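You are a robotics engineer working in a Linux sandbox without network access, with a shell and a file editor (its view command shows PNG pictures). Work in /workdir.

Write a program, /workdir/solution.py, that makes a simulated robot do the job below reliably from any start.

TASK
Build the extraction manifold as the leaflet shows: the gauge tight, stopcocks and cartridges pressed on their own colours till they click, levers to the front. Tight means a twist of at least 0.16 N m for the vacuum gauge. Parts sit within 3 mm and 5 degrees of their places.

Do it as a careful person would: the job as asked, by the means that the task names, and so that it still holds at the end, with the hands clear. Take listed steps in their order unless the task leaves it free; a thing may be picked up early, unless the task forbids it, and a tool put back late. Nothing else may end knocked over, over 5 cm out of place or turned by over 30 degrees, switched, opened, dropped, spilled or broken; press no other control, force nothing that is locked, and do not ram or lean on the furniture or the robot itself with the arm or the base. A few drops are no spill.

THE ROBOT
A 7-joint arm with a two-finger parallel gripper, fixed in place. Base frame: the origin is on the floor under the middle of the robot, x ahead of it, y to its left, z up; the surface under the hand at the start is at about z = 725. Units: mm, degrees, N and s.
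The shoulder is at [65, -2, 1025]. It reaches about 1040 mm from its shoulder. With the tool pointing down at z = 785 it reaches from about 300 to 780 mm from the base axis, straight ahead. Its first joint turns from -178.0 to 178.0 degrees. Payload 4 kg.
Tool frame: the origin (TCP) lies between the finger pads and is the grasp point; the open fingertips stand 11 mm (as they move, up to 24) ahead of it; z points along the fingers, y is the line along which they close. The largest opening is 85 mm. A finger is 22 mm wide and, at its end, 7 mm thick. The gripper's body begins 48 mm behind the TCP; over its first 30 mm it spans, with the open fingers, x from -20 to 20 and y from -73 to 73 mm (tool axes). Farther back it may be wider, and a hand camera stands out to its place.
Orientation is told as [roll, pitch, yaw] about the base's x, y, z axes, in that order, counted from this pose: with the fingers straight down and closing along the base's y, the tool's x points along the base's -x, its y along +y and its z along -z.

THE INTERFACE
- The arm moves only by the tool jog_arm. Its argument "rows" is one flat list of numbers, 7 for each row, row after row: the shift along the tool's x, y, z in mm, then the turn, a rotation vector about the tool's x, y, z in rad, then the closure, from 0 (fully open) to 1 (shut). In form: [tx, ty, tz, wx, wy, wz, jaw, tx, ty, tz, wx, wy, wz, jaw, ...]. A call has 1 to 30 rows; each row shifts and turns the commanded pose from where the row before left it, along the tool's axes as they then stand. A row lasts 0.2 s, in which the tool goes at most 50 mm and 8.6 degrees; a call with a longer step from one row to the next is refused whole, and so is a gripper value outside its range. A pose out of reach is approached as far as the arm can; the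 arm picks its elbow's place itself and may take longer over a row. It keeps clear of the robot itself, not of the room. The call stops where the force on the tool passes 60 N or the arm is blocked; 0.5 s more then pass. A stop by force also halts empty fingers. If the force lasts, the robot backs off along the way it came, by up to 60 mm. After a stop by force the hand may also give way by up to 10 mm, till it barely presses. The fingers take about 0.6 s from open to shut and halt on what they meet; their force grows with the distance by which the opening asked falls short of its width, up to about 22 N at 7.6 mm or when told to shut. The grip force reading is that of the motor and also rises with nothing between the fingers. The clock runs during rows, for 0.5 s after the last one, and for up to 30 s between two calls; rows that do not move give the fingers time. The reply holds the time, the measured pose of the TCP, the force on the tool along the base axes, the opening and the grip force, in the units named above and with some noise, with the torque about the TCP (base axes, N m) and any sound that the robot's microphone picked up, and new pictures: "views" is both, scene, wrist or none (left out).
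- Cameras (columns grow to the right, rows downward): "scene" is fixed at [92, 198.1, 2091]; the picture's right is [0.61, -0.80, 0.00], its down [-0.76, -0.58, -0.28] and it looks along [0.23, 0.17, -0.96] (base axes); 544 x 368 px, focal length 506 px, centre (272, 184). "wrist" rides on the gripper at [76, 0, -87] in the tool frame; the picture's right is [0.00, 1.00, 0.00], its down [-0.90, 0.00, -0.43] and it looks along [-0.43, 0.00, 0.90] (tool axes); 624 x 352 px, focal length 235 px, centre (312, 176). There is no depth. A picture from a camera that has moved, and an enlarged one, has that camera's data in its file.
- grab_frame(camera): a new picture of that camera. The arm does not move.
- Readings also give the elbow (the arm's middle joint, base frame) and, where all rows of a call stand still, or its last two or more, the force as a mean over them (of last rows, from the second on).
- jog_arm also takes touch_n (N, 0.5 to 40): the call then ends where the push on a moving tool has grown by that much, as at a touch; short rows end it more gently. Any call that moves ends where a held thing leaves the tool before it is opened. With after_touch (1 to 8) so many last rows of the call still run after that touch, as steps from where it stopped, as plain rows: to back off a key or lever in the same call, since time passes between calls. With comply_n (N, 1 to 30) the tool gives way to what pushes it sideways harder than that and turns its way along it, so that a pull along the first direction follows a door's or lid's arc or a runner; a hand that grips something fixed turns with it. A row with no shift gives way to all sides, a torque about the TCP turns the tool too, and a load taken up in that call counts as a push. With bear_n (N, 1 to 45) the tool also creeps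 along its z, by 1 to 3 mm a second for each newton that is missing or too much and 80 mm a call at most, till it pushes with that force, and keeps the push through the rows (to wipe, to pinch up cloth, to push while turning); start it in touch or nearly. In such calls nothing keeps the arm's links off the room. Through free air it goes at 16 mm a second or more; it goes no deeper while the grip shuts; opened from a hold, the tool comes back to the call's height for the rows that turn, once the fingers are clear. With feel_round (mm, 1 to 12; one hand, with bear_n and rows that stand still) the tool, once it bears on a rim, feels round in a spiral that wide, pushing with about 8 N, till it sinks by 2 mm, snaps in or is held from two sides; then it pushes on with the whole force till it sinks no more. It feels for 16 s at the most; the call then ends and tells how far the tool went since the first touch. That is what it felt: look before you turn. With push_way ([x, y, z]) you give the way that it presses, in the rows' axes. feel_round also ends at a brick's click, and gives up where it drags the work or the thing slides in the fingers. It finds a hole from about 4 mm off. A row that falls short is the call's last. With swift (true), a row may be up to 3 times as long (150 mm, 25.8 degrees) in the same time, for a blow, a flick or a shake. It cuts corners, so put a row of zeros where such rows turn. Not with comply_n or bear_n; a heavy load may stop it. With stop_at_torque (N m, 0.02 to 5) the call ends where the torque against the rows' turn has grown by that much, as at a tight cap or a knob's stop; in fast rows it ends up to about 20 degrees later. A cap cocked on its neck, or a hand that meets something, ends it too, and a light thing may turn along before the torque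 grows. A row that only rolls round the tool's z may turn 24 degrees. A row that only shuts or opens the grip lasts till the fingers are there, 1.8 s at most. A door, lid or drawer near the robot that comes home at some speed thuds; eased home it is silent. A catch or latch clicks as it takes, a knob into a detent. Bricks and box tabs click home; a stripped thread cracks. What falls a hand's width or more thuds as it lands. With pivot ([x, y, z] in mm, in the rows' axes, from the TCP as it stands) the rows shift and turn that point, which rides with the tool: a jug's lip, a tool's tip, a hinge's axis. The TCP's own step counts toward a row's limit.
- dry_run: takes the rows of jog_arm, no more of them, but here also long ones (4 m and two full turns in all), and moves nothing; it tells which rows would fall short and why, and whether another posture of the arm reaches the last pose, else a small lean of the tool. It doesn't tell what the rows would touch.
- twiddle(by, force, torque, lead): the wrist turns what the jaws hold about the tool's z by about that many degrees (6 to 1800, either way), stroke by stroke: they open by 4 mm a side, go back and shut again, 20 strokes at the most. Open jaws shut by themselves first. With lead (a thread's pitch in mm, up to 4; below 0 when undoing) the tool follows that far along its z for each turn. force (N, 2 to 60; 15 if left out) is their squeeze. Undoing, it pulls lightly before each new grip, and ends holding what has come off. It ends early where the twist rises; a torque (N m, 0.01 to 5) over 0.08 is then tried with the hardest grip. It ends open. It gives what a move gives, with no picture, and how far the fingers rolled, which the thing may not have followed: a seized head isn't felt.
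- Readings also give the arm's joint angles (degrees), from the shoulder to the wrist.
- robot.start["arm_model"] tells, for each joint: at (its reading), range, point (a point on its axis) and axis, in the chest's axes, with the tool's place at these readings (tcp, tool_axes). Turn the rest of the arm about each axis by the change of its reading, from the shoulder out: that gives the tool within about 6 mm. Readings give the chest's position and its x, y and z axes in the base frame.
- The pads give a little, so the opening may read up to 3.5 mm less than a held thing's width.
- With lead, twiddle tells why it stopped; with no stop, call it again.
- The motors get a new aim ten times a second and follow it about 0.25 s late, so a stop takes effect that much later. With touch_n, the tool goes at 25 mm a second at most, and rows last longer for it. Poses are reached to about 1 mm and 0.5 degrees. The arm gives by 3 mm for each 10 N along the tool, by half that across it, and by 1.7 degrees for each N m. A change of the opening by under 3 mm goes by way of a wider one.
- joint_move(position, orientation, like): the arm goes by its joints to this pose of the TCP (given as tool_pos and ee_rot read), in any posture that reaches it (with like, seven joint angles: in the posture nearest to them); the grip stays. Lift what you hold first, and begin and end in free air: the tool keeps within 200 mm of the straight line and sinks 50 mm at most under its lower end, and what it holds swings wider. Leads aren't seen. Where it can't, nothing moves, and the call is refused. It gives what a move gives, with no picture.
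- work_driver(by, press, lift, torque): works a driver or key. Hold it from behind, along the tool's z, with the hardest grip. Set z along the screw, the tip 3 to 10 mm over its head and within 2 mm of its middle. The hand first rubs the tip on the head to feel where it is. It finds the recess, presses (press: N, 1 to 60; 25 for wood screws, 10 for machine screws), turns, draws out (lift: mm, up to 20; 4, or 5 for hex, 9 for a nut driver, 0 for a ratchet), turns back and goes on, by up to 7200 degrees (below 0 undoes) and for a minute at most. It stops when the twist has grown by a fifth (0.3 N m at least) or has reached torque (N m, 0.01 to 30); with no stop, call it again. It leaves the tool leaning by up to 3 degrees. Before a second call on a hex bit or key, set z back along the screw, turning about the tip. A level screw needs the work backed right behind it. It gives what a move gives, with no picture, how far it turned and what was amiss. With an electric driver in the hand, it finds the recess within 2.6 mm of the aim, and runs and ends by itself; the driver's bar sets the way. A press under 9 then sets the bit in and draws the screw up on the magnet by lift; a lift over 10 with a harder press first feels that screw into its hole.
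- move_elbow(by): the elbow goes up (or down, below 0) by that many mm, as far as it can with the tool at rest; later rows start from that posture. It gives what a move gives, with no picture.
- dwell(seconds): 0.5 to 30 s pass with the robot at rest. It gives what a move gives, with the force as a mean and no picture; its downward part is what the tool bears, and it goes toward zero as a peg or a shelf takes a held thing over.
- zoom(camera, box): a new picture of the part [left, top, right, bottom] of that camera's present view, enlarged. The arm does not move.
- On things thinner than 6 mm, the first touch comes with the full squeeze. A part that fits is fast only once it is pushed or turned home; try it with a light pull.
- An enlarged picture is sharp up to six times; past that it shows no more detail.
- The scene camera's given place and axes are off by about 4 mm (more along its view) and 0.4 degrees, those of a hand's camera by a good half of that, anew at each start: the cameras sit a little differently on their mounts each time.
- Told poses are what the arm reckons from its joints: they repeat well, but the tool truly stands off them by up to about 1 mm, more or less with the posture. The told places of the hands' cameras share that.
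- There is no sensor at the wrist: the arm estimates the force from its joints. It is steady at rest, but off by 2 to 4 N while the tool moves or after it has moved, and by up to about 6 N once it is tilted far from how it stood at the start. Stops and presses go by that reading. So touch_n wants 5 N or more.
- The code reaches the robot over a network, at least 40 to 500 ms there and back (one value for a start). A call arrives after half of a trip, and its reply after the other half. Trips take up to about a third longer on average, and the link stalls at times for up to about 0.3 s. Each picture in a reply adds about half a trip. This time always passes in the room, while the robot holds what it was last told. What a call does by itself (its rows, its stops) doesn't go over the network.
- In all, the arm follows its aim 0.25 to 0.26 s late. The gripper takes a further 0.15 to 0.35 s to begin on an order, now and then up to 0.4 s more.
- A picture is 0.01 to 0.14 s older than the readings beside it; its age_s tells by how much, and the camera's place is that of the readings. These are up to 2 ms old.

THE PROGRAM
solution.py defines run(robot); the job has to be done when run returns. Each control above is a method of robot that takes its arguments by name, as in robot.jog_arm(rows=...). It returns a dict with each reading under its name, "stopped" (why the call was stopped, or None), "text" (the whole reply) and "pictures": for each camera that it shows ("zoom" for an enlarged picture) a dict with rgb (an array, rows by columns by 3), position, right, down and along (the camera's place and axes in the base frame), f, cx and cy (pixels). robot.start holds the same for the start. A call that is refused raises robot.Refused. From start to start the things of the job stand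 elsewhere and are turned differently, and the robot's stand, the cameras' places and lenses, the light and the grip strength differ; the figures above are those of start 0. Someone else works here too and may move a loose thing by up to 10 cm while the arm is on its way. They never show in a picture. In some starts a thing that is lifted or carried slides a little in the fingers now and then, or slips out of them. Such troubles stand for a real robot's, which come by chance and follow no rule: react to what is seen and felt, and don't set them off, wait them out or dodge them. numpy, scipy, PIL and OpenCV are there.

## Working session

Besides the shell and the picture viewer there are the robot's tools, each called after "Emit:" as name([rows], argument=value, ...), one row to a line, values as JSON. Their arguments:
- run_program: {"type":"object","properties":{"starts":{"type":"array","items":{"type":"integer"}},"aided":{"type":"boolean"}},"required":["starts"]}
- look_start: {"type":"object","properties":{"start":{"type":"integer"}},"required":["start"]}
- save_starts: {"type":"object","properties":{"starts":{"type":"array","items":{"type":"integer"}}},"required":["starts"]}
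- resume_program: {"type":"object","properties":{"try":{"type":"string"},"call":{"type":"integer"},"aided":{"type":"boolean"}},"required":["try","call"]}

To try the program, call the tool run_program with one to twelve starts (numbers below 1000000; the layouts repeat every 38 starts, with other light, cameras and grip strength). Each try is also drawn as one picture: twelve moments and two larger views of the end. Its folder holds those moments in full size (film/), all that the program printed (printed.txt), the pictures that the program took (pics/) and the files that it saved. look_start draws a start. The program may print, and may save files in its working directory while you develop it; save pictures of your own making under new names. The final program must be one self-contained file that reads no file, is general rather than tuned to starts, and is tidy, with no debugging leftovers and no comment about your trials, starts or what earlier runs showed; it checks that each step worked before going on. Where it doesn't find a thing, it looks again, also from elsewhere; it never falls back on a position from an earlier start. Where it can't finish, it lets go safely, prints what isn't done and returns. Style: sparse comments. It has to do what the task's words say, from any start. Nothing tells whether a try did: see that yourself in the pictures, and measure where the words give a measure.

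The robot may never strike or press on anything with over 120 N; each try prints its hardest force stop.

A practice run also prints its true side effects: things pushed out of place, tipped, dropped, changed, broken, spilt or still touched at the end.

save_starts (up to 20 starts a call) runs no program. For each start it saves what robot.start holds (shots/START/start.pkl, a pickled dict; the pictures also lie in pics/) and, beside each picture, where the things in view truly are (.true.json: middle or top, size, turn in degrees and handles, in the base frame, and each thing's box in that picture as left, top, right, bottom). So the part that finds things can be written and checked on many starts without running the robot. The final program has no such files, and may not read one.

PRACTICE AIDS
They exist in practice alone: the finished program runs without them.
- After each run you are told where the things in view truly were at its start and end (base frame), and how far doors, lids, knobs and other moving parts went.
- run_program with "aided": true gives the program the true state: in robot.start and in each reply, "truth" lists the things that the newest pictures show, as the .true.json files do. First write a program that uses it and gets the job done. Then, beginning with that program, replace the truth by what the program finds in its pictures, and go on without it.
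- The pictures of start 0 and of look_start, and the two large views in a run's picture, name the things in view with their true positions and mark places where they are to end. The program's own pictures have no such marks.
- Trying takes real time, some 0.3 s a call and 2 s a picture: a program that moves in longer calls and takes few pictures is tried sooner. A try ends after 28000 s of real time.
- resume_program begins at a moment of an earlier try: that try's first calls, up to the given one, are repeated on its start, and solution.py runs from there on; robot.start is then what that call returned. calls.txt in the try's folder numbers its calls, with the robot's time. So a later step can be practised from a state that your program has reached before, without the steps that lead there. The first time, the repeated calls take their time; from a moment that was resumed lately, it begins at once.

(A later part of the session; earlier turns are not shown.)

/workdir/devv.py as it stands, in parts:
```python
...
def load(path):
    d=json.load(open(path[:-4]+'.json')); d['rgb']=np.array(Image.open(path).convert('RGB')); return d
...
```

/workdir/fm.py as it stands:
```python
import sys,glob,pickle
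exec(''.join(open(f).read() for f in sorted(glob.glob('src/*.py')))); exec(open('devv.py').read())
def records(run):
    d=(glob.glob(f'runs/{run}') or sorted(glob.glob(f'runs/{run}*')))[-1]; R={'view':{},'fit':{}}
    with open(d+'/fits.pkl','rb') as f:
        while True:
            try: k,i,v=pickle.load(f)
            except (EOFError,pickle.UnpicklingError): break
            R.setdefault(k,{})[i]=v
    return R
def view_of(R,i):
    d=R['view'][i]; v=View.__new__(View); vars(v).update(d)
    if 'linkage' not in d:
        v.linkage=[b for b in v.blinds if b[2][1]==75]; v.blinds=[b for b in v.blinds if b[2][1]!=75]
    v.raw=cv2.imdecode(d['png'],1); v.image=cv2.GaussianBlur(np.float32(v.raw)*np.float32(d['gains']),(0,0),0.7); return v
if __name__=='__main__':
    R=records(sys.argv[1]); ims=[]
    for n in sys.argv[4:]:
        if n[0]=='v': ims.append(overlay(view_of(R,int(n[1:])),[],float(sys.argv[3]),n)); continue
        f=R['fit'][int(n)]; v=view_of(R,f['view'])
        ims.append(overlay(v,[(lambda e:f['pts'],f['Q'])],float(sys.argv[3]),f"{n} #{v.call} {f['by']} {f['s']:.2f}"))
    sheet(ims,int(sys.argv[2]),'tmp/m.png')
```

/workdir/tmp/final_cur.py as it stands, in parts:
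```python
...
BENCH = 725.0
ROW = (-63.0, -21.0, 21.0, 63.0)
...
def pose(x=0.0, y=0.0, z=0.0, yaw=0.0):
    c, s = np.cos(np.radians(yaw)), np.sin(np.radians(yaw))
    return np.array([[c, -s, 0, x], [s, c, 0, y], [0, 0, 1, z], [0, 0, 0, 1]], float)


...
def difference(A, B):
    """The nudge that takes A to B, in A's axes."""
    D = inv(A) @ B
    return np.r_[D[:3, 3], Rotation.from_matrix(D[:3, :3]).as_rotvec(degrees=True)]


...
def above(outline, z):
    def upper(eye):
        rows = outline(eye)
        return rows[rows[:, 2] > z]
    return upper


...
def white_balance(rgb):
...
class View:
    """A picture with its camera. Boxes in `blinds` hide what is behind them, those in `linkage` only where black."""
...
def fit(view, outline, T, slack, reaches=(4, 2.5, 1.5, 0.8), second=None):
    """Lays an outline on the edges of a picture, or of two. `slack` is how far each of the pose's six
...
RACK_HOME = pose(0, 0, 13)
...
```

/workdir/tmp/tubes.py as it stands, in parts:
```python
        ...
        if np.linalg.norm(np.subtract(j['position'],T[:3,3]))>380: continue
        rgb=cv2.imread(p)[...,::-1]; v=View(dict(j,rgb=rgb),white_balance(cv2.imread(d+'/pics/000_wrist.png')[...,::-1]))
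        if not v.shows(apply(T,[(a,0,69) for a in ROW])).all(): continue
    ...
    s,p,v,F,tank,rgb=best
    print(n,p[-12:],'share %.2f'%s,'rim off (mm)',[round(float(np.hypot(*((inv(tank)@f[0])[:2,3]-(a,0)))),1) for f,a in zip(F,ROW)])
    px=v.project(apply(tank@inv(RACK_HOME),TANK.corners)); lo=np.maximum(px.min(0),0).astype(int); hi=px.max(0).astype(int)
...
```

View /workdir/tmp/m.png

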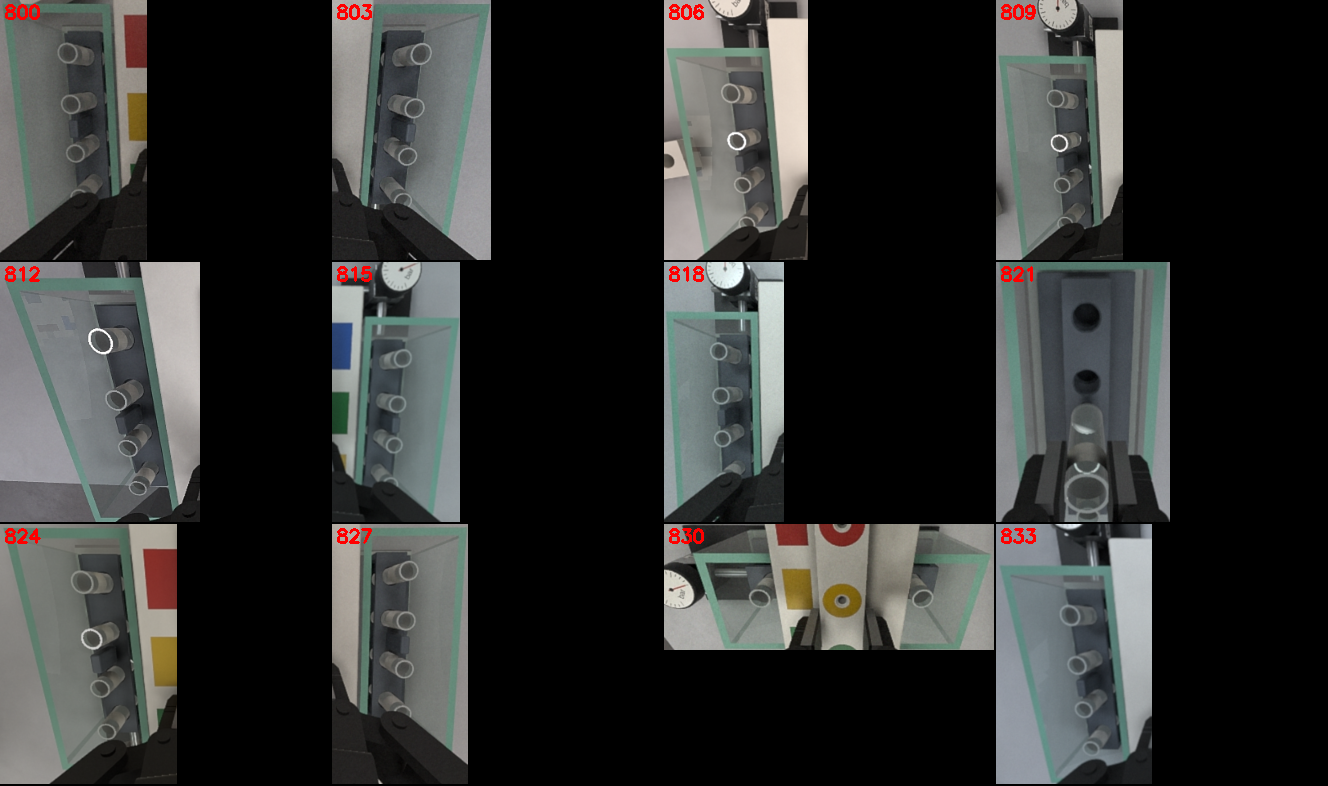

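```bash
cd /workdir && sed -n 1320,1903p solution.py | head -c 29000
```

```text
            self.lose(self.part)
        if arm.jaw == 1:
            arm.grip(arm.width + 12)
        self.travel(arm.reachable(raised(arm.now, max(5.0, BENCH + 220 - arm.now[2, 3]))))

    # -- things that are hard to reach

    def fetch(self, part, headings, leans, homes, rise):
        """Takes up the rack or the lid. Where one grasp doesn't do, it rests across the tank for another."""
        options = [(part.grasp(h, lean), home, rise, lean) for h in headings for lean in leans for home in homes]
        options += [(part.grasp(h, lean), pose(0, 0, TANK.height, yaw), 20, 60 + lean + abs(yaw % 180 - 90) / 10)
                    for h in headings for lean in LEANS for yaw in range(0, 360, 15) if 30 < yaw % 180 < 150]
        for _ in range(8):
            try:
                self.pick(part, 20, TANK, options)
            except OutOfReach:
                self.drag(part, headings)
                continue
            if self.goal[1][2, 3] < TANK.height:
                return
            self.insert(self.bring_large(20), 2, 6)
            self.release()
        raise Trouble("it stays out of reach")

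    def bring_large(self, rise, aside=0.0):
        goal = self.bring(pose(0, aside, 130 - self.goal[1][2, 3]))
        self.arm.go(self.arm.reachable(self.tool_for(raised(goal, rise + 10)), 0))
        self.check_hold()
        return goal

    def drags(self, part, headings):
        """Ways to hook shut fingers behind the ridge of the rack or the lid: (cost, hook, direction of the pull)."""
        arm, obstacles = self.arm, self.obstacles(part)
        (a, b, floor), (_, ridge, top) = part.boxes[0][1], part.boxes[1][1]
        rim = rectangle(0, 0, floor, a, b, EITHER, 15)[:, :3]
        tips = [(x, y, fingertip(0)) for x in (-11, 11) for y in (-12, 12)]
        for side, x in itertools.product((0, 180), (-65, 65) if part is RACK else (-65, 0, 65)):
            T, shift = self.where(part) @ pose(yaw=side), 50 / (1 + (x / 80) ** 2)
            after = T @ pose(0, -shift, 0, -np.degrees(shift * x / 80 ** 2))
            grasps = [after @ part.grasp(h, lean) for h in headings for lean in (0, 30)]
            ease = max(min(25, arm.spare(g), 2 * clearance(g, part.width + part.gap, obstacles)) for g in grasps)
            cost = 8 * max(0.0, 12 - self.room(apply(after, rim), part).min()) - ease
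            for lean, play in itertools.product(range(15, 56, 5), (7, 2.5)):
                behind_ridge = ridge + play + 10 * np.tan(np.radians(lean))
                hook = T @ hand((x, behind_ridge, top - 10), 90, lean) @ pose(11, 0, -fingertip(0))
                if self.room(apply(hook, tips), part).min() > play / 3:
                    effort = sum(self.effort(pose(*-by * T[:3, 1]) @ hook, 0, obstacles) for by in (0, 57))
                    yield cost + effort + lean / 4 - play, hook, -T[:3, 1]

    def drag(self, part, headings):
        """Slides the rack or the lid a step towards where it can be gripped."""
        arm = self.arm
        self.revisit(part, pose(), 150, lambda T: bearing(T[:3, 3] - arm.shoulder))
        cost, hook, way = min(self.drags(part, headings), key=lambda plan: plan[0], default=(np.inf, None, None))
        if cost == np.inf:
            raise Trouble("it is out of reach")
        arm.jaw = 0.98
        self.travel(arm.reachable(raised(hook, 25), 0))
        arm.align(raised(hook, 14), (0, 0, 20), 1.0, 1)
        if arm.go(hook, 4, 0, touch_n=10):
            arm.go(pose(*57 * way) @ hook, 5, 0, touch_n=25)
        arm.go(arm.reachable(pose(*-2 * way[:2], 30) @ arm.aim, 0), 10)


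# ---------------------------------------------------------------- parts that have fallen

class Rescuer(Handler):
    def __init__(self, robot):
        super().__init__(robot)
        self.bench = []     # points known to be over the bench
        self.balked = []    # tool poses at which a grasp came to nothing

    def regain(self, part):
        """Finds a lost part. Unless it stands on the manifold, it is made ready to be picked again."""
        haunts = [known[part] for known in (self.goals, self.slots) if part in known]
        self.places.pop(part, None)
        for _ in range(6):
            if any(self.stands_at(part, *haunt) for haunt in haunts):
                break
            if part in LARGE:
                self.survey([part], (BENCH, BENCH + TANK.height))
                break
            T = self.seek(part)
            holders = [holder for holder, place in haunts
                       if tilt_of(T) < 10 and np.linalg.norm((self.where(holder) @ place - T)[:3, 3]) < 6]
            if holders:
                self.note(part, holders[0], T)
                break
            self.fast.discard(part)
            self.set_right(part, T)
        else:
            raise Trouble("it can't be stood up")
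        del self.lost[part]

    def stands_at(self, part, holder, place):
        T = self.where(holder) @ place
        if np.hypot(*(T[:2, 3] - self.lost[part][:2])) > 120:
            return False
        if part in LARGE:
            self.overlook(T, part.height + 75)
        else:
            self.revisit(holder, place, part.height + 75)
        self.places[part] = holder, place
        if not self.stands(part):
            del self.places[part]
        return part in self.places

    # -- seeking

    def peer(self, camera, points, margin):
        """A picture in which the known parts don't count."""
        view = self.eyes.look(camera, np.array(points), margin)
        for thing in self.places:
            if thing not in LARGE or camera == "wrist":
                more = -2 if thing in LARGE else 3 if camera == "wrist" else 6
                view.blinds += [(self.where(thing), np.subtract(low, more), np.add(high, more))
                                for low, high in thing.boxes]
        return view

    def leads(self, part, shape):
        """Lines of sight, each as a point and a direction, on which a lost part may lie."""
        last, scene = np.r_[self.lost[part][:2], BENCH + 20], self.eyes.whole["scene"]
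        yield last, ABOVE
        tiles = sorted((last + (x, y, 0) for x, y in itertools.product(range(-810, 811, 270), repeat=2)),
                       key=lambda tile: np.linalg.norm(tile - last))
        tiles = [tile for tile in tiles if np.hypot(*(tile - self.arm.shoulder)[:2]) < 1000
                 and scene.shows(tile + arc(0, 0, 0, 120, EITHER)[:, :3]).any()]
        for _ in itertools.islice(self.lookouts(), 1, 3):
            for tile in tiles:
                for T in distinct(spot(self.peer("scene", [tile], 175), shape, tile, 150, 4), 0.45):
                    closer = self.peer("scene", [T[:3, 3]], 70)
                    for T in distinct(spot(closer, shape, T[:3, 3], 30), 0.6):
                        yield T[:3, 3], closer.T[:3, 3] - T[:3, 3]
        for point in last + np.array([(0, 0, 0), (90, 90, 0), (90, -90, 0), (-90, -90, 0), (-90, 90, 0)]):
            self.view_from(point, 260)
            view = self.peer("wrist", [point], 130)
            for T in distinct(spot(view, shape, point, 110, 3), 0.6):
                yield T[:3, 3], view.T[:3, 3] - T[:3, 3]

    def view_from(self, point, height, other_eye=None):
        """Goes over a point, with the camera on a side from which little hides it, and away from an earlier one."""
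        arm, obstacles = self.arm, self.obstacles()
        out = (point - arm.shoulder)[:2]
        over = np.r_[arm.shoulder[:2] + unit(out) * np.clip(np.linalg.norm(out), 340, 850),
                     max(point[2] + height, self.top() + 45)]
        ring = point + arc(0, 0, 3, 15, EITHER)[:, :3]

        def cost(tool):
            eye = (tool @ self.eyes.seat)[:3, 3]
            hidden = np.any([behind(apply(inv(T), eye), apply(inv(T), ring), *box) for T, *box in obstacles], 0).mean()
            close = 0.0 if other_eye is None else max(0.0, 115 - np.hypot(*(eye - other_eye)[:2])) / 60
            return hidden + close + abs(arm.wind(tool) - arm.joints[6]) / 2000

        self.travel(min((arm.reachable(hand(over, bearing(out) + wind)) for wind in range(-140, 141, 20)), key=cost))

    def seek(self, part):
        """A lost part's pose."""
        shape, tried = carried(part.shape, inv(part.waist)), []
        for point, way in self.leads(part, shape):
            points = [point + way * (BENCH + height - point[2]) / way[2] for height in (10, 36, 75, 120, 150)]
            if all(np.linalg.norm(points[0] - earlier) > 15 for earlier in tried[1:]):
                tried.append(points[0])
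                T = self.examine(part, shape, points[:2] + [p for p in points[2:] if self.room(p)[0] < 45])
                if T is not None:
                    return T
        raise Trouble("it can't be found")

    def examine(self, part, shape, points):
        """A part's pose from two pictures by the hand's camera, if it lies near one of some points."""
        def likeliest(found):
            possible = [f for f in found if extent(part, f[0] @ inv(part.waist), 2)[0] > BENCH - 7]
            return max(possible, key=lambda f: f[1], default=(pose(), 0.0))

        self.view_from(points[0], 150)
        first = self.peer("wrist", points, 70)
        found = sorted((f for p in points for f in spot(first, shape, p, 45)), key=lambda f: -f[1])[:5]
        if found[0][1] < 0.45:
            return None
        point = found[0][0][:3, 3]
        self.view_from(point, 110, first.T[:3, 3])
        second = self.peer("wrist", [point], 65)
        T, score = likeliest([triangulate(first, second, shape, T) for T, _ in found]
                             + [triangulate(second, first, shape, T) for T, _ in spot(second, shape, point, 30)[:3]])
        ways_round = [(T, score), triangulate(first, second, shape, T @ nudge([0, 0, 0, 180, 0, 0]))]
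        if 55 < tilt_of(T) < 125:
            ways_round = [max(ways_round, key=lambda f: matches(first, shape, f[0]) + matches(second, shape, f[0]))]
        T, score = likeliest(ways_round)
        if score < 0.5:
            return None
        turns = [T @ inv(part.waist) @ pose(yaw=yaw) for yaw in range(0, 360, 5 if part in STOPCOCKS.values() else 360)]
        return max(turns, key=lambda T: contrast(first, lever_shape, T) + contrast(second, lever_shape, T))

    # -- standing a part up

    def side_grasps(self, part, T):
        """Ways to take a fallen part across its upper end, from end to end, or (the gauge) askew: (grasp, cost)."""
        obstacles, dip = self.obstacles(), min(part.width / 2, 8) - 0.7
        headings = bearing(T[:3, 2]) + np.arange(0, 360, 15)
        for heading, lean, aside in itertools.product(headings, range(-40, 61, 5), (0, -6, 6)):
            along = abs(hand((0, 0, 0), heading)[:3, 1] @ T[:3, 2])
            askew = 0.15 < along < 0.98
            if askew and part is not GAUGE:
                continue
            tool = hand(apply(T, (0, 0, NECK * part.height)), heading, lean)
            low, high = extent(part, inv(tool) @ T, 1)
            tip = fingertip(high - low)
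            rise = 11 * np.abs(tool[2, ::2]).sum() - aside * tool[2, 0] - dip
            tool = raised(tool @ pose(aside, (low + high) / 2, 11 - tip), rise)
            half = (high - low + part.gap) / 2
            fingers = [(x, side * (half + y), tip - z) for x in np.linspace(-11, 11, 7) for side in (-1, 1)
                       for y, z in ((0, 0), (8, 0), (0, 12), (8, 12), (16, 12), (0, 30), (20, 35))]
            room = [distance_to(obstacles, apply(raised(tool, by), fingers)).min() for by in (3, 12, 30)]
            balked = sum(np.abs(difference(tool, other)).max() < 13 for other in self.balked)
            cost = 20 * along + 30 * askew + 60 * balked + 3 * max(0.0, 4 - room[1]) + abs(lean) / 10 + abs(aside)
            if min(room) > 0:
                yield inv(T) @ tool, cost + self.effort(tool, 2 * half, obstacles)

    def clearing(self, near):
        """A bare place on the bench, as a pose whose x is a way from which the hand can come at it slantwise."""
        known = np.vstack([apply(self.where(thing), thing.corners) for thing in LARGE] + [self.bench])[:, :2]
        grid = np.mgrid[-1000:1000:20, -1000:1000:20].reshape(2, -1).T
        grid = np.array([(*p, BENCH + 8) for p in grid[Delaunay(known).find_simplex(grid) >= 0]])
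        costs = np.linalg.norm(grid - near, axis=1) / 60 + np.maximum(0, 95 - self.room(grid)) / 3
        obstacles, plans = self.obstacles(), []
        for i in np.argsort(costs)[:200]:
            for way in bearing(grid[i] - self.arm.shoulder) + np.array([-80, 80]):
                effort = self.effort(hand(grid[i], way + 180, 50) @ pose(z=-20), 40, obstacles)
                plans.append((pose(*grid[i, :2], BENCH, way), -costs[i] - effort))
        for T in distinct(sorted(plans, key=lambda plan: -plan[1]), -np.inf):
            self.overlook(T, self.top() + 60 - BENCH)
            image, seen = self.eyes.look("wrist", T[None, :3, 3], 80).plan(T[:2, 3] - 45, (45, 45), 2, BENCH)
            bare = np.linalg.norm(slopes(image, LIGHT, 1.0, 0.04), axis=2)[seen].max(initial=0) < 0.7
            if bare or np.linalg.norm(T[:3, 3] - near) < 70:
                return T
        raise Trouble("there is no room to turn it")

    def set_right(self, part, T):
        """Stands a fallen part in its slot. Where no grasp allows that, lays it on the bench so that one will."""
        arm, (holder, slot) = self.arm, self.slots[part]
        grasps = [(grasp, cost) for grasp, cost in self.side_grasps(part, T) if cost < np.inf]
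        if not grasps:
            raise Trouble("it lies where the fingers can't get at it")
        try:
            grasp, place = self.choose(part, T, 20, holder, [
                (grasp, slot @ pose(yaw=yaw), 35, cost + (180 - tilt_of(grasp)) / 4)
                for grasp, cost in grasps if tilt_of(grasp) > 125 and cost < 30 for yaw in range(0, 360, 15)])
            self.revisit(holder, slot, part.height + 75)
        except OutOfReach:
            holder, (grasp, place) = None, self.choose(part, T, 20, None, self.layings(part, grasps, T[:3, 3]))
        self.snatch(part, T, grasp, (holder, place))
        goal = self.where(holder) @ place
        self.travel(arm.reachable(self.tool_for(raised(goal, 45)), 3))
        if holder:
            square = pose(yaw=heading_of(inv(self.held)))
            T = arm.now @ self.held @ square
            T, share = fit(self.look(part, T), part.shape, T, (1.5, 1, 3, 0, 3, 0), (4, 2.5, 1.5, 1))
            if share > 0.35:
                self.held = inv(arm.now) @ T @ inv(square)
            depth = holder.height - slot[2, 3]
            self.insert(goal, depth, max(3.0, depth - 14))
        else:
            arm.go(self.tool_for(raised(goal, 12)), 10, 0)
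            arm.go(self.tool_for(raised(goal, -8)), 2, 0, touch_n=7)
        self.release()
        self.lose(part)

    def layings(self, part, grasps, near):
        """Ways to lay a part down in a clearing, as options to choose from."""
        clearing = self.clearing(near)
        for (grasp, cost), lean in itertools.product(grasps, range(-40, 71, 5)):
            lie = hand((0, 0, 0), 0, lean) @ inv(grasp)
            lie = pose(yaw=-bearing(lie[:3, 2])) @ pose(*-apply(lie, (0, 0, part.height / 2))) @ lie
            if tilt_of(lie) > 45:
                askew, height = abs(tilt_of(lie) - (48 if part is GAUGE else 90)), -extent(part, lie, 2)[0]
                for yaw in (0, 15, -15, 180):
                    yield grasp, clearing @ pose(0, 0, height, yaw) @ lie, 20, cost + askew + abs(yaw) / 5

    def snatch(self, part, T, grasp, goal):
        """Takes up a fallen part. Gripped across, it is turned square by the pads."""
        arm, neck = self.arm, pose(z=NECK * part.height)
        width = np.ptp(extent(part, inv(grasp), 1))
        arm.jaw = max(0.0, 1 - (width + part.gap) / 85)
        self.travel(arm.reachable(raised(T @ grasp, 45), 3))
        self.balked.append(T @ grasp)
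        self.close_on(T @ grasp, 25)
        if arm.width < (part.width - 6 if goal[0] else 6):
            raise Trouble("the fingers didn't get a proper hold")
        self.balked.clear()
        held = inv(arm.now) @ T @ neck
        held[1, 3] = (inv(grasp) @ neck)[1, 3] if arm.width > width - 4 else 0
        if abs(held[1, 2]) < 0.5:
            squaring = Rotation.from_rotvec(np.cross(held[:3, 2], held[:3, 2] * [1, 0, 1]))
            held[:3, :3] = squaring.as_matrix() @ held[:3, :3]
        self.note(part, None, T)
        self.part, self.held, self.goal, self.hold, arm.holding = part, held @ inv(neck), goal, None, True
        arm.go(raised(arm.aim, 20), 5, 0)


# ---------------------------------------------------------------- the leaflet's steps

class Job(Rescuer):
    turned = 0.0

    def find_things(self):
        """Finds the large things, and the seat of the hand's camera from three views of the tank."""
        self.survey(LARGE)
        views, poses, surveyed = [], [], self.where(TANK)
        self.bench = np.vstack([apply(self.where(thing), thing.corners) for thing in LARGE])
        out = bearing(self.where(TANK)[:3, 3] - self.arm.shoulder)
        for wind in np.array([115, 0, -115]) * np.sign(self.arm.joints[6] or 1):
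            self.overlook(self.where(TANK) @ pose(25), 215, out + wind)
            if not self.sight(TANK):
                raise Trouble("the tank has moved")
            views.append(self.look(TANK, margin=12))
            poses.append(self.where(TANK))
        mount, tank, miss = calibrate(views, poses, tank_outline)
        if miss > 1.0:
            raise Trouble("the views of the tank don't agree")
        self.eyes.mount, self.eyes.scene_error = mount, pose(*(tank - surveyed)[:2, 3])
        self.note(TANK, None, tank)
        self.places.update({tube: (STAND, pose(x, 0, 5)) for tube, x in zip(TUBES, ROW)})

    def orient_tray(self):
        """Tells the back of the fittings stand from its front by the gauge."""
        self.revisit(TRAY, pose(), 200)
        ways = self.where(TRAY), self.where(TRAY) @ REVERSED[TRAY]
        view = self.eyes.look("wrist", apply(ways[0], TRAY.corners), 20)
        shares = [fit(view, gauge_outline, T @ GAUGE_SLOT, UPRIGHT, (6, 4, 2.5, 1.5, 0.8))[1] for T in ways]
        if max(shares) < 0.3:
            self.survey([TRAY])
            raise Trouble("the gauge doesn't show")
        self.note(TRAY, None, ways[np.argmax(shares)])

    def read_tray(self):
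        """Notes which colour stands where in the fittings stand, and where the levers point."""
        self.orient_tray()
        self.revisit(TRAY, pose(0, -10), 160, lambda T: yaw_of(T) + 90)
        tray = self.where(TRAY)
        view = self.eyes.look("wrist", apply(tray, [(x, y, z) for x in (-75, 75) for y, z in ((-66, 54), (10, 28))]), 4)
        self.places[GAUGE] = TRAY, GAUGE_SLOT
        for parts, y, z, radius, band in ((STOPCOCKS, -48.3, 20, 6, 28), (CARTRIDGES, 0, 3, 7.5, 36)):
            slots = [tray @ pose(x, y, z) for x in ROW]
            tints = []
            for T in slots:
                ring = arc(0, 0, band, radius, EITHER, 9, np.radians(bearing(view.eye(T))), 0.7)[:, :3]
                tints.append(unit(np.median(view.colours(apply(T, ring)), axis=0)))
            order = max(itertools.permutations(PORTS), key=lambda o: sum(t @ HUES[c] for t, c in zip(tints, o)))
            for colour, T in zip(order, slots):
                if parts is STOPCOCKS:
                    T = find_lever(view, fit(view, parts[colour].outline, T, (2, 2, 0, 0, 0, 0), (2, 1))[0], 60)
                self.note(parts[colour], TRAY, T)
        self.slots = {part: place for part, place in self.places.items() if part not in LARGE}

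    def gauge_strokes(self):
        """Ways to turn the gauge, the best first: the hand's first heading, the span of its turn, and its lean."""
        home = (self.where(TANK) @ GAUGE_HOME)[:3, 3]
        out, obstacles = bearing(home - self.arm.shoulder), self.obstacles(GAUGE)
        plans = []
        for lean in LEANS:
            def free(wind):
                tool = pose(*home) @ GAUGE.grasp(out + wind, lean)
                return self.effort(tool, 50, obstacles) < np.inf and self.arm.spare(raised(tool, 15)) > 5

            runs = [list(run) for fine, run in itertools.groupby(range(-140, 141, 10), free) if fine]
            plans += [(out + run[-1], run[-1] - run[0], lean) for run in runs if len(run) > 4]
        if not plans:
            raise Trouble("the gauge's block is out of reach")
        return sorted(plans, key=lambda plan: plan[2] - min(plan[1], 120) - plan[1] / 100)

    def set_gauge(self):
        """Stands the gauge on its block and starts the thread."""
        for first, span, lean in self.gauge_strokes():
            place = GAUGE_HOME @ pose(0, 0, THREAD_LENGTH, first - yaw_of(self.where(TANK)))
            options = [(GAUGE.grasp(h, lean), place @ pose(yaw=-h), 15, 0) for h in range(0, 360, 15)]
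            with suppress(OutOfReach):
                self.pick(GAUGE, 14, TANK, options)
                break
        else:
            raise Trouble("it is out of reach")
        goal = self.bring(pose(z=85))
        self.check_hold()
        self.insert(goal, 4.6, 2.8)
        self.turned = 0.0
        self.stroke(span)
        self.arm.go(self.arm.reachable(raised(self.arm.aim, 20), 0), 8, 0)

    def swung(self, tool, angle):
        """A pose, turned clockwise about the gauge's block."""
        home = pose(*(self.where(TANK) @ GAUGE_HOME)[:3, 3])
        return home @ pose(yaw=-angle) @ inv(home) @ tool

    def stroke(self, span):
        """Turns the gripped gauge and lets go. Tells the angle at which it went stiff, if it did."""
        arm, first = self.arm, heading_of(self.arm.aim)
        sink = THREAD_LENGTH / THREAD_TURN * np.clip(THREAD_TURN - self.turned, 0, span)
        path = [raised(self.swung(arm.aim, span * share), -1 - sink * share)
                for share in np.linspace(0, 1, int(span / 8) + 2)]
        free = arm.follow(path, 0, stop_at_torque=0.3)
        angle = span if free else np.clip((first - heading_of(arm.now) + 10) % 360 - 10, 0, span)
        self.turned += max(angle, 10)
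        self.places[GAUGE], self.part = (TANK, GAUGE_HOME), None
        arm.grip(50)
        return None if free else angle

    def twists(self, tool):
        """The readings while the hand turns on from a pose in small steps."""
        readings = []
        for angle in (3, 6, 9, 12):
            self.arm.go(self.swung(tool, angle), rest=1)
            readings.append(self.arm.moment[2])
        return np.array(readings)

    def fit_gauge(self):
        arm = self.arm
        if self.places[GAUGE][0] is not TANK:
            self.set_gauge()
        first, span, lean = self.gauge_strokes()[0]
        lowest = pose(*(self.where(TANK) @ GAUGE_HOME)[:3, 3]) @ GAUGE.grasp(first, lean)

        def grasp(angle=0.0):
            return raised(self.swung(lowest, angle), THREAD_LENGTH * max(0.0, 1 - self.turned / THREAD_TURN))

        arm.jaw = 1 - 52 / 85
        self.travel(arm.reachable(raised(grasp(), 20), 3))
        arm.go(grasp(), 3, touch_n=9)
        while self.turned < THREAD_TURN + 600:
            arm.align(grasp(), (0, 0, 20), 0.7, 2)
            arm.grip(0)
            if arm.width < GAUGE.width - 5:
                self.lose(GAUGE)
                raise Trouble("it isn't on its block")
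            stiff = self.stroke(span)
            angle = span if stiff is None else stiff
            if stiff is not None or self.turned > THREAD_TURN:
                angle = max(0, angle - 26)
                arm.follow([grasp(angle + more) for more in (20, 13, 6, 0)])
                idle = self.twists(grasp(angle)).mean()
                arm.grip(0)
                twist = self.twists(grasp(angle + 12)) - idle
                arm.grip(52)
                angle += 24
                if self.turned > 0.8 * THREAD_TURN and (twist.mean() > 0.2 or twist.max() > 0.32):
                    arm.go(arm.reachable(raised(arm.aim, 15), 0), 8, 0)
                    return
            arm.follow([grasp(a) for a in np.linspace(angle, 0, int(angle / 8) + 2)])
        self.turned = THREAD_TURN
        raise Trouble("it doesn't come tight")

    def fit_rack(self):
        if self.seated(RACK):
            return
        self.fetch(RACK, (90, 270), LEANS[:3], (RACK_HOME, RACK_HOME @ pose(yaw=180)), 95)
        self.insert(self.bring_large(90), 80)
        self.release(40)
        self.expect(RACK)

    def fit_tube(self, tube, x):
        if self.places[tube][0] is RACK:
            return
        options = []
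        for side, lean in itertools.product((0, 180), LEANS[:7]):
            off_handle = 3.0 * np.sign(x) * (1 if side == 0 else -1) * (abs(x) < 30)
            options += [(tube.grasp(h, lean, off_handle), pose(x, 0, 3, side - h), 45, lean) for h in range(0, 360, 15)]
        self.pick(tube, 26, RACK, options)
        goal = self.bring(pose(z=92))
        self.check_hold()
        self.insert(goal, 34)
        self.release()
        self.expect(tube)

    def fit_lid(self):
        if self.seated(LID):
            return
        self.fetch(LID, (0, 180), LEANS, [LID_HOME], 20)
        # The lid would hide the tank, so it waits beside it while that is measured.
        aside = 100 * np.sign(apply(inv(self.where(TANK)), self.arm.shoulder)[1])
        self.insert(self.bring_large(16, aside), 6)
        self.release(50)
        self.expect(LID)

    def plug(self, goal):
        """Presses the held part, whose nozzle is in its socket, home till it clicks."""
        arm, part = self.arm, self.part
        arm.go(raised(self.tool_for(goal), -3), 1.3, 0, touch_n=7)
        if not arm.clicked:
            arm.press(15, 8)
        if not arm.clicked:
            arm.press(20, feel_round=4)
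        if arm.clicked:
            arm.press(12, 3)
        else:
            self.check_hold()
            if self.short_of(goal) > 2:
                raise Trouble("it doesn't click home")
        self.fast.add(part)
        self.release()
        self.expect(part)

    def fit_stopcock(self, colour):
        part = STOPCOCKS[colour]
        if part in self.fast:
            return
        self.pick(part, 12, LID, [(part.grasp(h, lean), pose(PORTS[colour], 0, 20), 12, abs(lean) + h / 6)
                                  for h in (90, 270) for lean in LEANS[:8] + (-4, -8, -12, -16, -20)])
        goal = self.bring(pose(z=30))
        # It can't be turned once it has clicked, so the lever is checked again at the last moment.
        for again in range(4):
            turned = self.check_lever(goal)
            self.lower(goal, 8, 5)
            if self.arm.clicked or again and not turned or abs(wrap(yaw_of(self.lever_seen()) - yaw_of(goal))) < 3.3:
                break
            self.arm.go(raised(self.arm.aim, 12), 4, 0)
        self.plug(goal)

    def lever_seen(self):
        """The held stopcock's pose, turned as its lever shows."""
        T = self.arm.now @ self.held
        T = T @ pose(yaw=heading_of(inv(self.held)) % 180 - 90)
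        view = self.eyes.look("wrist", apply(T, self.part.corners), 8)
        return find_lever(view, fit(view, above(self.part.outline, 32), T, (1, 1, 0, 0, 0, 0), (1, 0.5))[0], 20)

    def check_lever(self, goal):
        """Shows the white lever against the lid's coloured field. Tells whether it has turned in the fingers."""
        arm, lever = self.arm, np.array([0, -13.5, 30.7])
        for _ in range(3):
            before = self.held
            square = before @ pose(yaw=heading_of(inv(before)) % 180 - 90)
            ray = lever - (inv(square) @ self.eyes.seat)[:3, 3]
            behind_it = lever - ray * (lever[2] + 26) / ray[2]
            arm.go(arm.reachable(goal @ pose(-behind_it[0], -27.5 - behind_it[1], 20) @ inv(square), 0), 15)
            self.check_hold()
            if np.allclose(before, self.held):
                break
        twist = np.clip(yaw_of(inv(arm.now @ square) @ self.lever_seen()), -LEVER_PLAY, LEVER_PLAY)
        turn = twist - yaw_of(inv(square) @ self.held)
        if abs(turn) > 1.8:
            self.held, self.hold.bias = self.held @ pose(yaw=turn), pose(yaw=-turn) @ self.hold.bias
        return abs(turn) > 1.8

    def fit_cartridge(self, colour):
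        part = CARTRIDGES[colour]
        if part in self.fast:
            return
        self.pick(part, 29, LID, [
            (part.grasp(h, lean), pose(PORTS[colour], 0, 46, side - h), 12, lean + 3 * abs(np.cos(np.radians(side))))
            for lean in LEANS[:8] for h in range(0, 360, 30) for side in range(0, 360, 30)])
        goal = self.bring(pose(z=30))
        self.check_hold()
        self.lower(goal, 8, 5)
        self.plug(goal)

    def steps(self):
        return ([("finding the things", self.find_things), ("reading the colours", self.read_tray),
                 ("gauge", self.fit_gauge), ("rack", self.fit_rack)]
                + [(tube.name, partial(self.fit_tube, tube, x)) for tube, x in zip(TUBES, ROW)]
```

```bash
cd /workdir && ls runs/048_start821/pics/*.png | sed 's/.*\///' | tr '\n' ' ' | cut -c1-1800; echo; sed -n '195,262p' runs/048_start821/calls.txt | cut -c1-260
```

```text
000_scene.png 000_wrist.png 001_scene.png 002_zoom.png 003_zoom.png 004_zoom.png 005_zoom.png 006_zoom.png 007_zoom.png 008_zoom.png 010_wrist.png 011_zoom.png 012_zoom.png 013_zoom.png 016_scene.png 017_zoom.png 020_zoom.png 021_zoom.png 024_zoom.png 025_zoom.png 028_zoom.png 029_zoom.png 031_zoom.png 032_zoom.png 035_zoom.png 036_zoom.png 040_zoom.png 041_zoom.png 047_zoom.png 051_zoom.png 052_zoom.png 115_zoom.png 116_wrist.png 123_zoom.png 127_zoom.png 129_zoom.png 140_zoom.png 142_zoom.png 143_zoom.png 149_zoom.png 152_zoom.png 153_zoom.png 164_zoom.png 166_zoom.png 167_zoom.png 173_zoom.png 176_zoom.png 177_zoom.png 186_zoom.png 204_zoom.png 206_zoom.png 208_zoom.png 211_zoom.png 213_zoom.png 214_zoom.png 220_zoom.png 224_zoom.png 225_zoom.png 233_zoom.png 236_zoom.png 237_zoom.png 243_zoom.png 246_zoom.png 247_zoom.png 255_zoom.png 257_zoom.png 258_zoom.png 263_zoom.png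 267_zoom.png 268_zoom.png 278_zoom.png 282_zoom.png 287_zoom.png 290_zoom.png 292_zoom.png 303_zoom.png 306_zoom.png 307_zoom.png 313_zoom.png 316_zoom.png 318_zoom.png 319_zoom.png 324_zoom.png 330_zoom.png 334_zoom.png 335_zoom.png 341_zoom.png 345_zoom.png 347_zoom.png 348_zoom.png 353_zoom.png 359_zoom.png 362_zoom.png 363_zoom.png 368_zoom.png 373_zoom.png 375_zoom.png 376_zoom.png 381_zoom.png 387_zoom.png 390_zoom.png 391_zoom.png 398_zoom.png 402_zoom.png 404_zoom.png 405_zoom.png 409_zoom.png 415_zoom.png 419_zoom.png 420_zoom.png 426_zoom.png 429_zoom.png 430_zoom.png 444_zoom.png 447_zoom.png 448_zoom.png 453_zoom.png 457_zoom.png 458_zoom.png 472_zoom.png 475_zoom.png 476_zoom.png 482_zoom.png 487_zoom.png 488_zoom.png 498_zoom.png 501_zoom.png 502_wrist.png 503_zoom.png 510_zoom.png 514_zoom.png 515_zoom.png 527_zoom.png 

195 355.5 s jog_arm
196 356.8 s jog_arm
197 358.1 s jog_arm
198 358.3 s zoom
199 361.7 s jog_arm
200 361.8 s zoom
201 362.2 s zoom
202 363.4 s jog_arm
203 364.9 s jog_arm
204 366.4 s jog_arm
205 369.1 s jog_arm
206 370.6 s jog_arm
207 370.8 s zoom
208 372.4 s jog_arm
209 376.1 s jog_arm
210 376.3 s zoom
211 376.6 s zoom
212 378.4 s jog_arm
213 380.1 s jog_arm
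214 385.3 s jog_arm
215 386.8 s jog_arm
216 388.1 s jog_arm
217 389.6 s jog_arm
218 389.8 s zoom
219 394.1 s jog_arm
220 394.3 s zoom
221 394.6 s zoom
222 395.8 s jog_arm
223 397.3 s jog_arm
224 400.0 s jog_arm
225 401.5 s jog_arm
226 401.7 s zoom
227 403.3 s jog_arm
228 407.9 s jog_arm
229 408.1 s zoom
230 408.4 s zoom
231 410.2 s jog_arm
232 411.9 s jog_arm
233 413.4 s jog_arm
234 414.9 s jog_arm
235 416.4 s jog_arm
236 421.5 s jog_arm
237 422.9 s jog_arm
238 424.2 s jog_arm
239 425.7 s jog_arm
240 425.9 s zoom
241 431.4 s jog_arm
242 434.8 s jog_arm
243 435.0 s zoom
244 436.4 s jog_arm
245 437.9 s jog_arm
246 440.2 s jog_arm
247 441.7 s jog_arm
248 441.9 s zoom
249 443.3 s jog_arm
250 447.4 s jog_arm
251 447.6 s zoom
252 449.7 s jog_arm
253 449.9 s zoom
254 450.9 s jog_arm
255 452.6 s jog_arm
256 454.1 s jog_arm
257 455.6 s jog_arm
258 457.1 s jog_arm
259 460.4 s jog_arm
260 461.9 s jog_arm
261 463.2 s jog_arm
262 464.7 s jog_arm
```

```bash
cd /workdir && ls runs/048_start830/pics/*.png | sed 's/.*\///' | tr '\n' ' ' | cut -c1-1500; cat pm.py
```

```text
000_scene.png 000_wrist.png 001_scene.png 002_zoom.png 003_zoom.png 004_zoom.png 005_zoom.png 006_zoom.png 009_zoom.png 010_zoom.png 012_zoom.png 013_zoom.png 016_zoom.png 017_zoom.png 019_zoom.png 020_zoom.png 023_zoom.png 024_zoom.png 028_zoom.png 029_zoom.png 035_zoom.png 039_zoom.png 040_zoom.png 100_zoom.png 107_zoom.png 110_zoom.png 111_wrist.png 113_zoom.png 125_zoom.png 127_zoom.png 128_zoom.png 134_zoom.png 137_zoom.png 138_zoom.png 146_zoom.png 149_zoom.png 150_zoom.png 157_zoom.png 161_zoom.png 162_zoom.png 173_zoom.png 175_zoom.png 176_zoom.png 182_zoom.png 185_zoom.png 186_zoom.png 197_zoom.png 199_zoom.png 200_wrist.png 201_zoom.png 207_zoom.png 210_zoom.png 211_zoom.png 222_zoom.png 225_zoom.png 231_zoom.png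 234_zoom.png 236_zoom.png 246_zoom.png 252_zoom.png 256_zoom.png 258_zoom.png 271_zoom.png 274_zoom.png 275_zoom.png 280_zoom.png 284_zoom.png 286_zoom.png 287_zoom.png 291_zoom.png 297_zoom.png 301_zoom.png 302_zoom.png 308_zoom.png 312_zoom.png 314_zoom.png 315_zoom.png 319_zoom.png 326_zoom.png 329_zoom.png 330_zoom.png 335_zoom.png 340_zoom.png 342_zoom.png 343_zoom.png 350_zoom.png 356_zoom.png 360_zoom.png 361_wrist.png 362_zoom.png 367_zoom.png 371_zoom.png 373_zoom.png 374_zoom.png 378_zoom.png 385_zoom.png 388_zoom.png 389_zoom.png 394_zoom.png 397_zoom.png 398_zoom.png 412_zoom.png 415_zoom.png 416_zoom.png 421_zoom.png 426_zoom.png 427_zoom.png 437_zoom.png 440_zoom.png 441_zoom.png 448_zoom.png 452_zoom.png 453_zoom.png 464_zoom.png 468_zoom.png
import sys,glob,cv2,numpy as np
# pm.py rundir from to : montage of the pictures taken by calls from..to
d,a,b=sys.argv[1],int(sys.argv[2]),int(sys.argv[3]); cols=int(sys.argv[4]) if len(sys.argv)>4 else 3
calls=[l.split() for l in open(d+'/calls.txt')]; ims=[]
P=sorted(glob.glob(f'{d}/pics/*.png'),key=lambda p:int(p.split('/')[-1].split('_')[0]))[2:]
for c,p in zip([c for c in calls if c[-1] in('zoom','grab_frame')],P):
    if a<=int(c[0])<=b:
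        im=cv2.resize(cv2.imread(p),(624,352)); cv2.putText(im,f'call {c[0]} {p.split("/")[-1]}',(5,20),0,.7,(0,0,255),2); ims.append(im)
while len(ims)%cols: ims.append(0*ims[0])
cv2.imwrite('tmp/m.png',np.vstack([np.hstack(ims[i:i+cols]) for i in range(0,len(ims),cols)]))
```

```bash
cd /workdir && cat > tmp/mm.py <<'E'
import cv2,numpy as np,sys
L=[('821',n) for n in ('173','176','177','186','204','206','208','282','287')]+[('830',n) for n in ('222','225','246')]
ims=[]
for s,n in L:
    im=cv2.resize(cv2.imread(f'runs/048_start{s}/pics/{n}_zoom.png'),(520,293)); cv2.putText(im,f'{s}/{n}',(5,20),0,.7,(0,0,255),2); ims.append(im)
cv2.imwrite('tmp/m2.png',np.vstack([np.hstack(ims[i:i+3]) for i in range(0,len(ims),3)]))
E
python3 tmp/mm.py; sed -n '150,195p' runs/048_start821/calls.txt | tr '\n' ';'; ls runs/048_start821
```

```text
150 271.0 s jog_arm;151 272.5 s jog_arm;152 274.8 s jog_arm;153 281.2 s jog_arm;154 282.9 s jog_arm;155 283.0 s zoom;156 286.3 s jog_arm;157 290.0 s jog_arm;158 290.9 s jog_arm;159 292.6 s jog_arm;160 294.1 s jog_arm;161 295.6 s jog_arm;162 297.1 s jog_arm;163 299.9 s jog_arm;164 303.9 s jog_arm;165 305.0 s jog_arm;166 306.9 s jog_arm;167 308.2 s jog_arm;168 309.7 s jog_arm;169 311.6 s jog_arm;170 314.7 s jog_arm;171 314.9 s zoom;172 318.1 s jog_arm;173 318.3 s zoom;174 322.9 s jog_arm;175 323.1 s zoom;176 325.7 s jog_arm;177 325.9 s zoom;178 328.8 s jog_arm;179 328.9 s zoom;180 329.3 s zoom;181 330.5 s jog_arm;182 332.0 s jog_arm;183 333.5 s jog_arm;184 336.2 s jog_arm;185 337.7 s jog_arm;186 337.9 s zoom;187 339.6 s jog_arm;188 342.9 s jog_arm;189 343.1 s zoom;190 343.4 s zoom;191 345.3 s jog_arm;192 347.0 s jog_arm;193 348.5 s jog_arm;194 353.8 s jog_arm;195 355.5 s jog_arm;calls.txt
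film
film.png
pics
printed.txt
solution.py
```

View /workdir/tmp/m2.png

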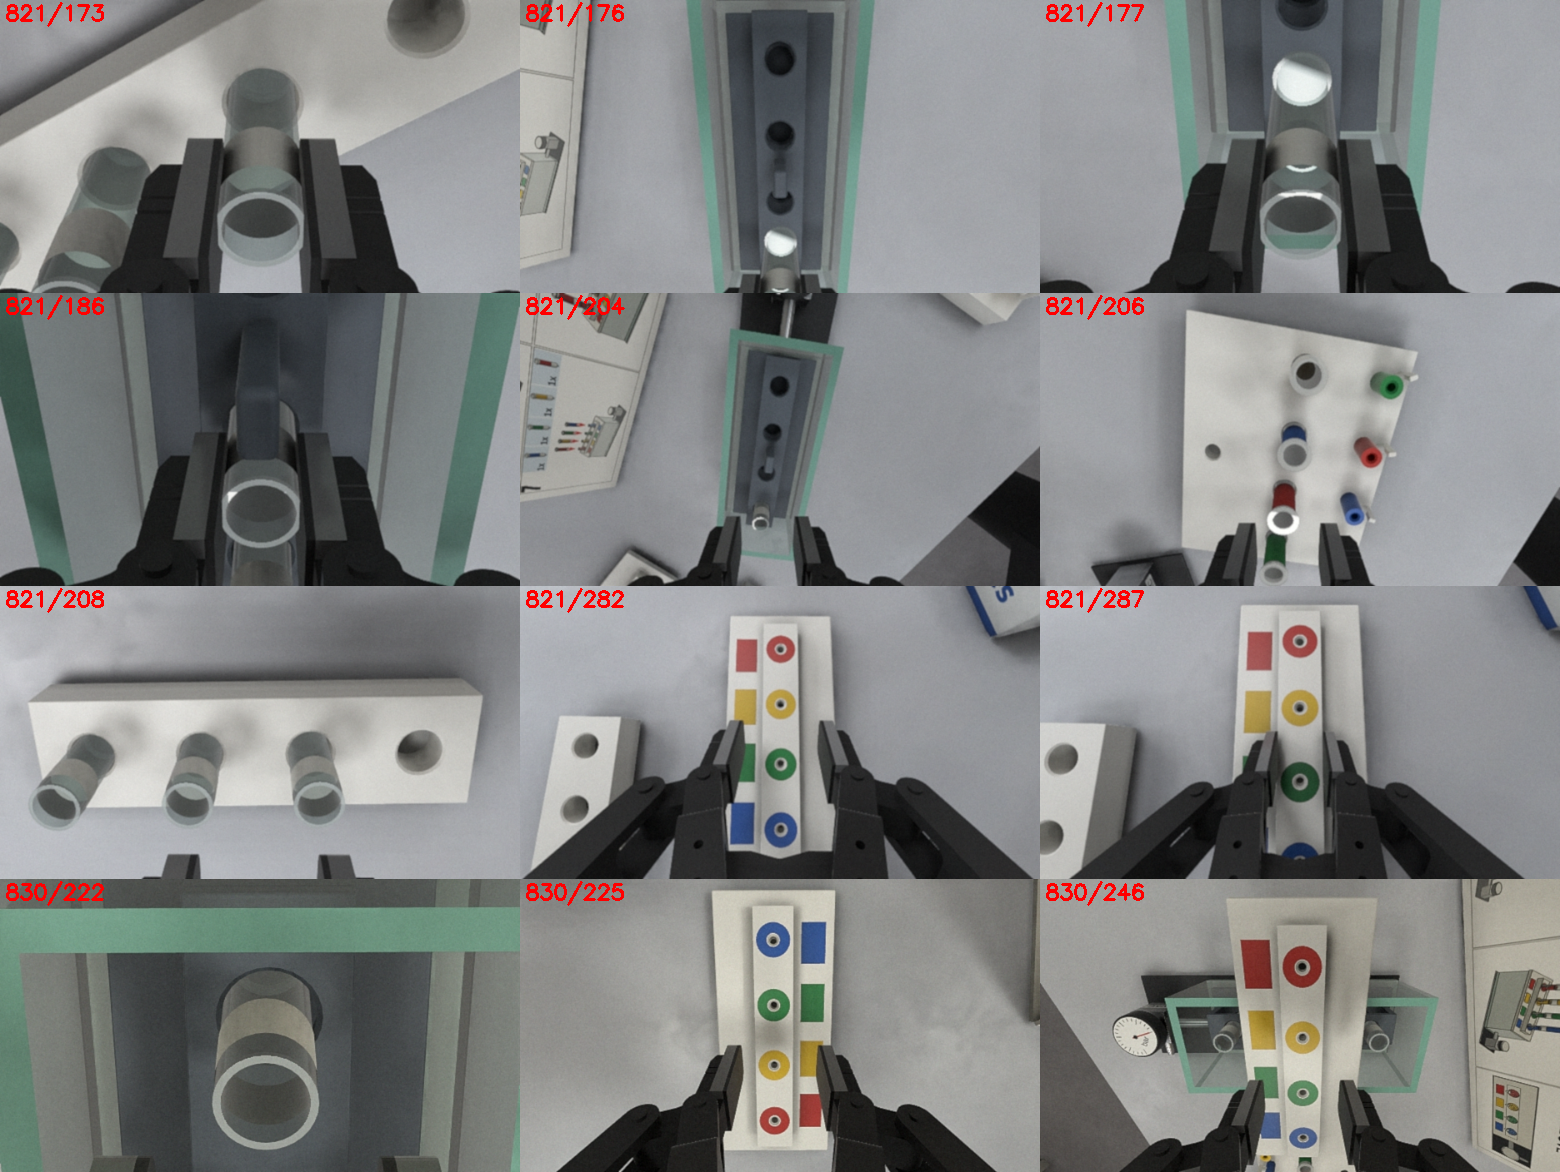

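```bash
cd /workdir && cat > tmp/mm.py <<'E'
from off import *
ims=[]
for s,(x,y,yaw),ns in (('821',(446,532,-23),('164','233','255','278','290','292')),('830',(597,295,-147),('146','173','197','222','256','258'))):
    d=f'runs/048_start{s}'
    for i,n in enumerate(ns):
        p=f'{d}/pics/{n}_zoom.png'; im=cv2.imread(p)
        if i<4:
            j=json.load(open(p[:-3]+'json')); v=View(dict(j,rgb=im[...,::-1]),white_balance(cv2.imread(d+'/pics/000_wrist.png')[...,::-1]))
            T=pose(x,y,BENCH,yaw)@pose(-33)@RACK_HOME@pose(ROW[i],0,3)
            F,sh=fit(v,above(tube_outline,40),T,(3,3,3,0,0,0),(3,2.5,1.5,.8))
            print(s,n,'share %.2f'%sh,np.round(difference(T,F)[:3],1))
        im=cv2.resize(im,(520,293)); cv2.putText(im,f'{s}/{n}',(5,20),0,.7,(0,0,255),2); ims.append(im)
cv2.imwrite('tmp/m2.png',np.vstack([np.hstack(ims[i:i+3]) for i in range(0,len(ims),3)]))
E
./py tmp/mm.py
```

```text
821 164 share 0.75 [ 2.3 -0.9 -0.4]
821 233 share 0.83 [-1.5 -0.5 -0.3]
821 255 share 0.77 [-1.8 -0.9 -0.1]
821 278 share 0.83 [-1.3 -1.6 -0.7]
830 146 share 0.00 [-0.  0.  0.]
830 173 share 0.00 [0. 0. 0.]
830 197 share 0.00 [-0.  0.  0.]
830 222 share 0.00 [ 0. -0.  0.]
```

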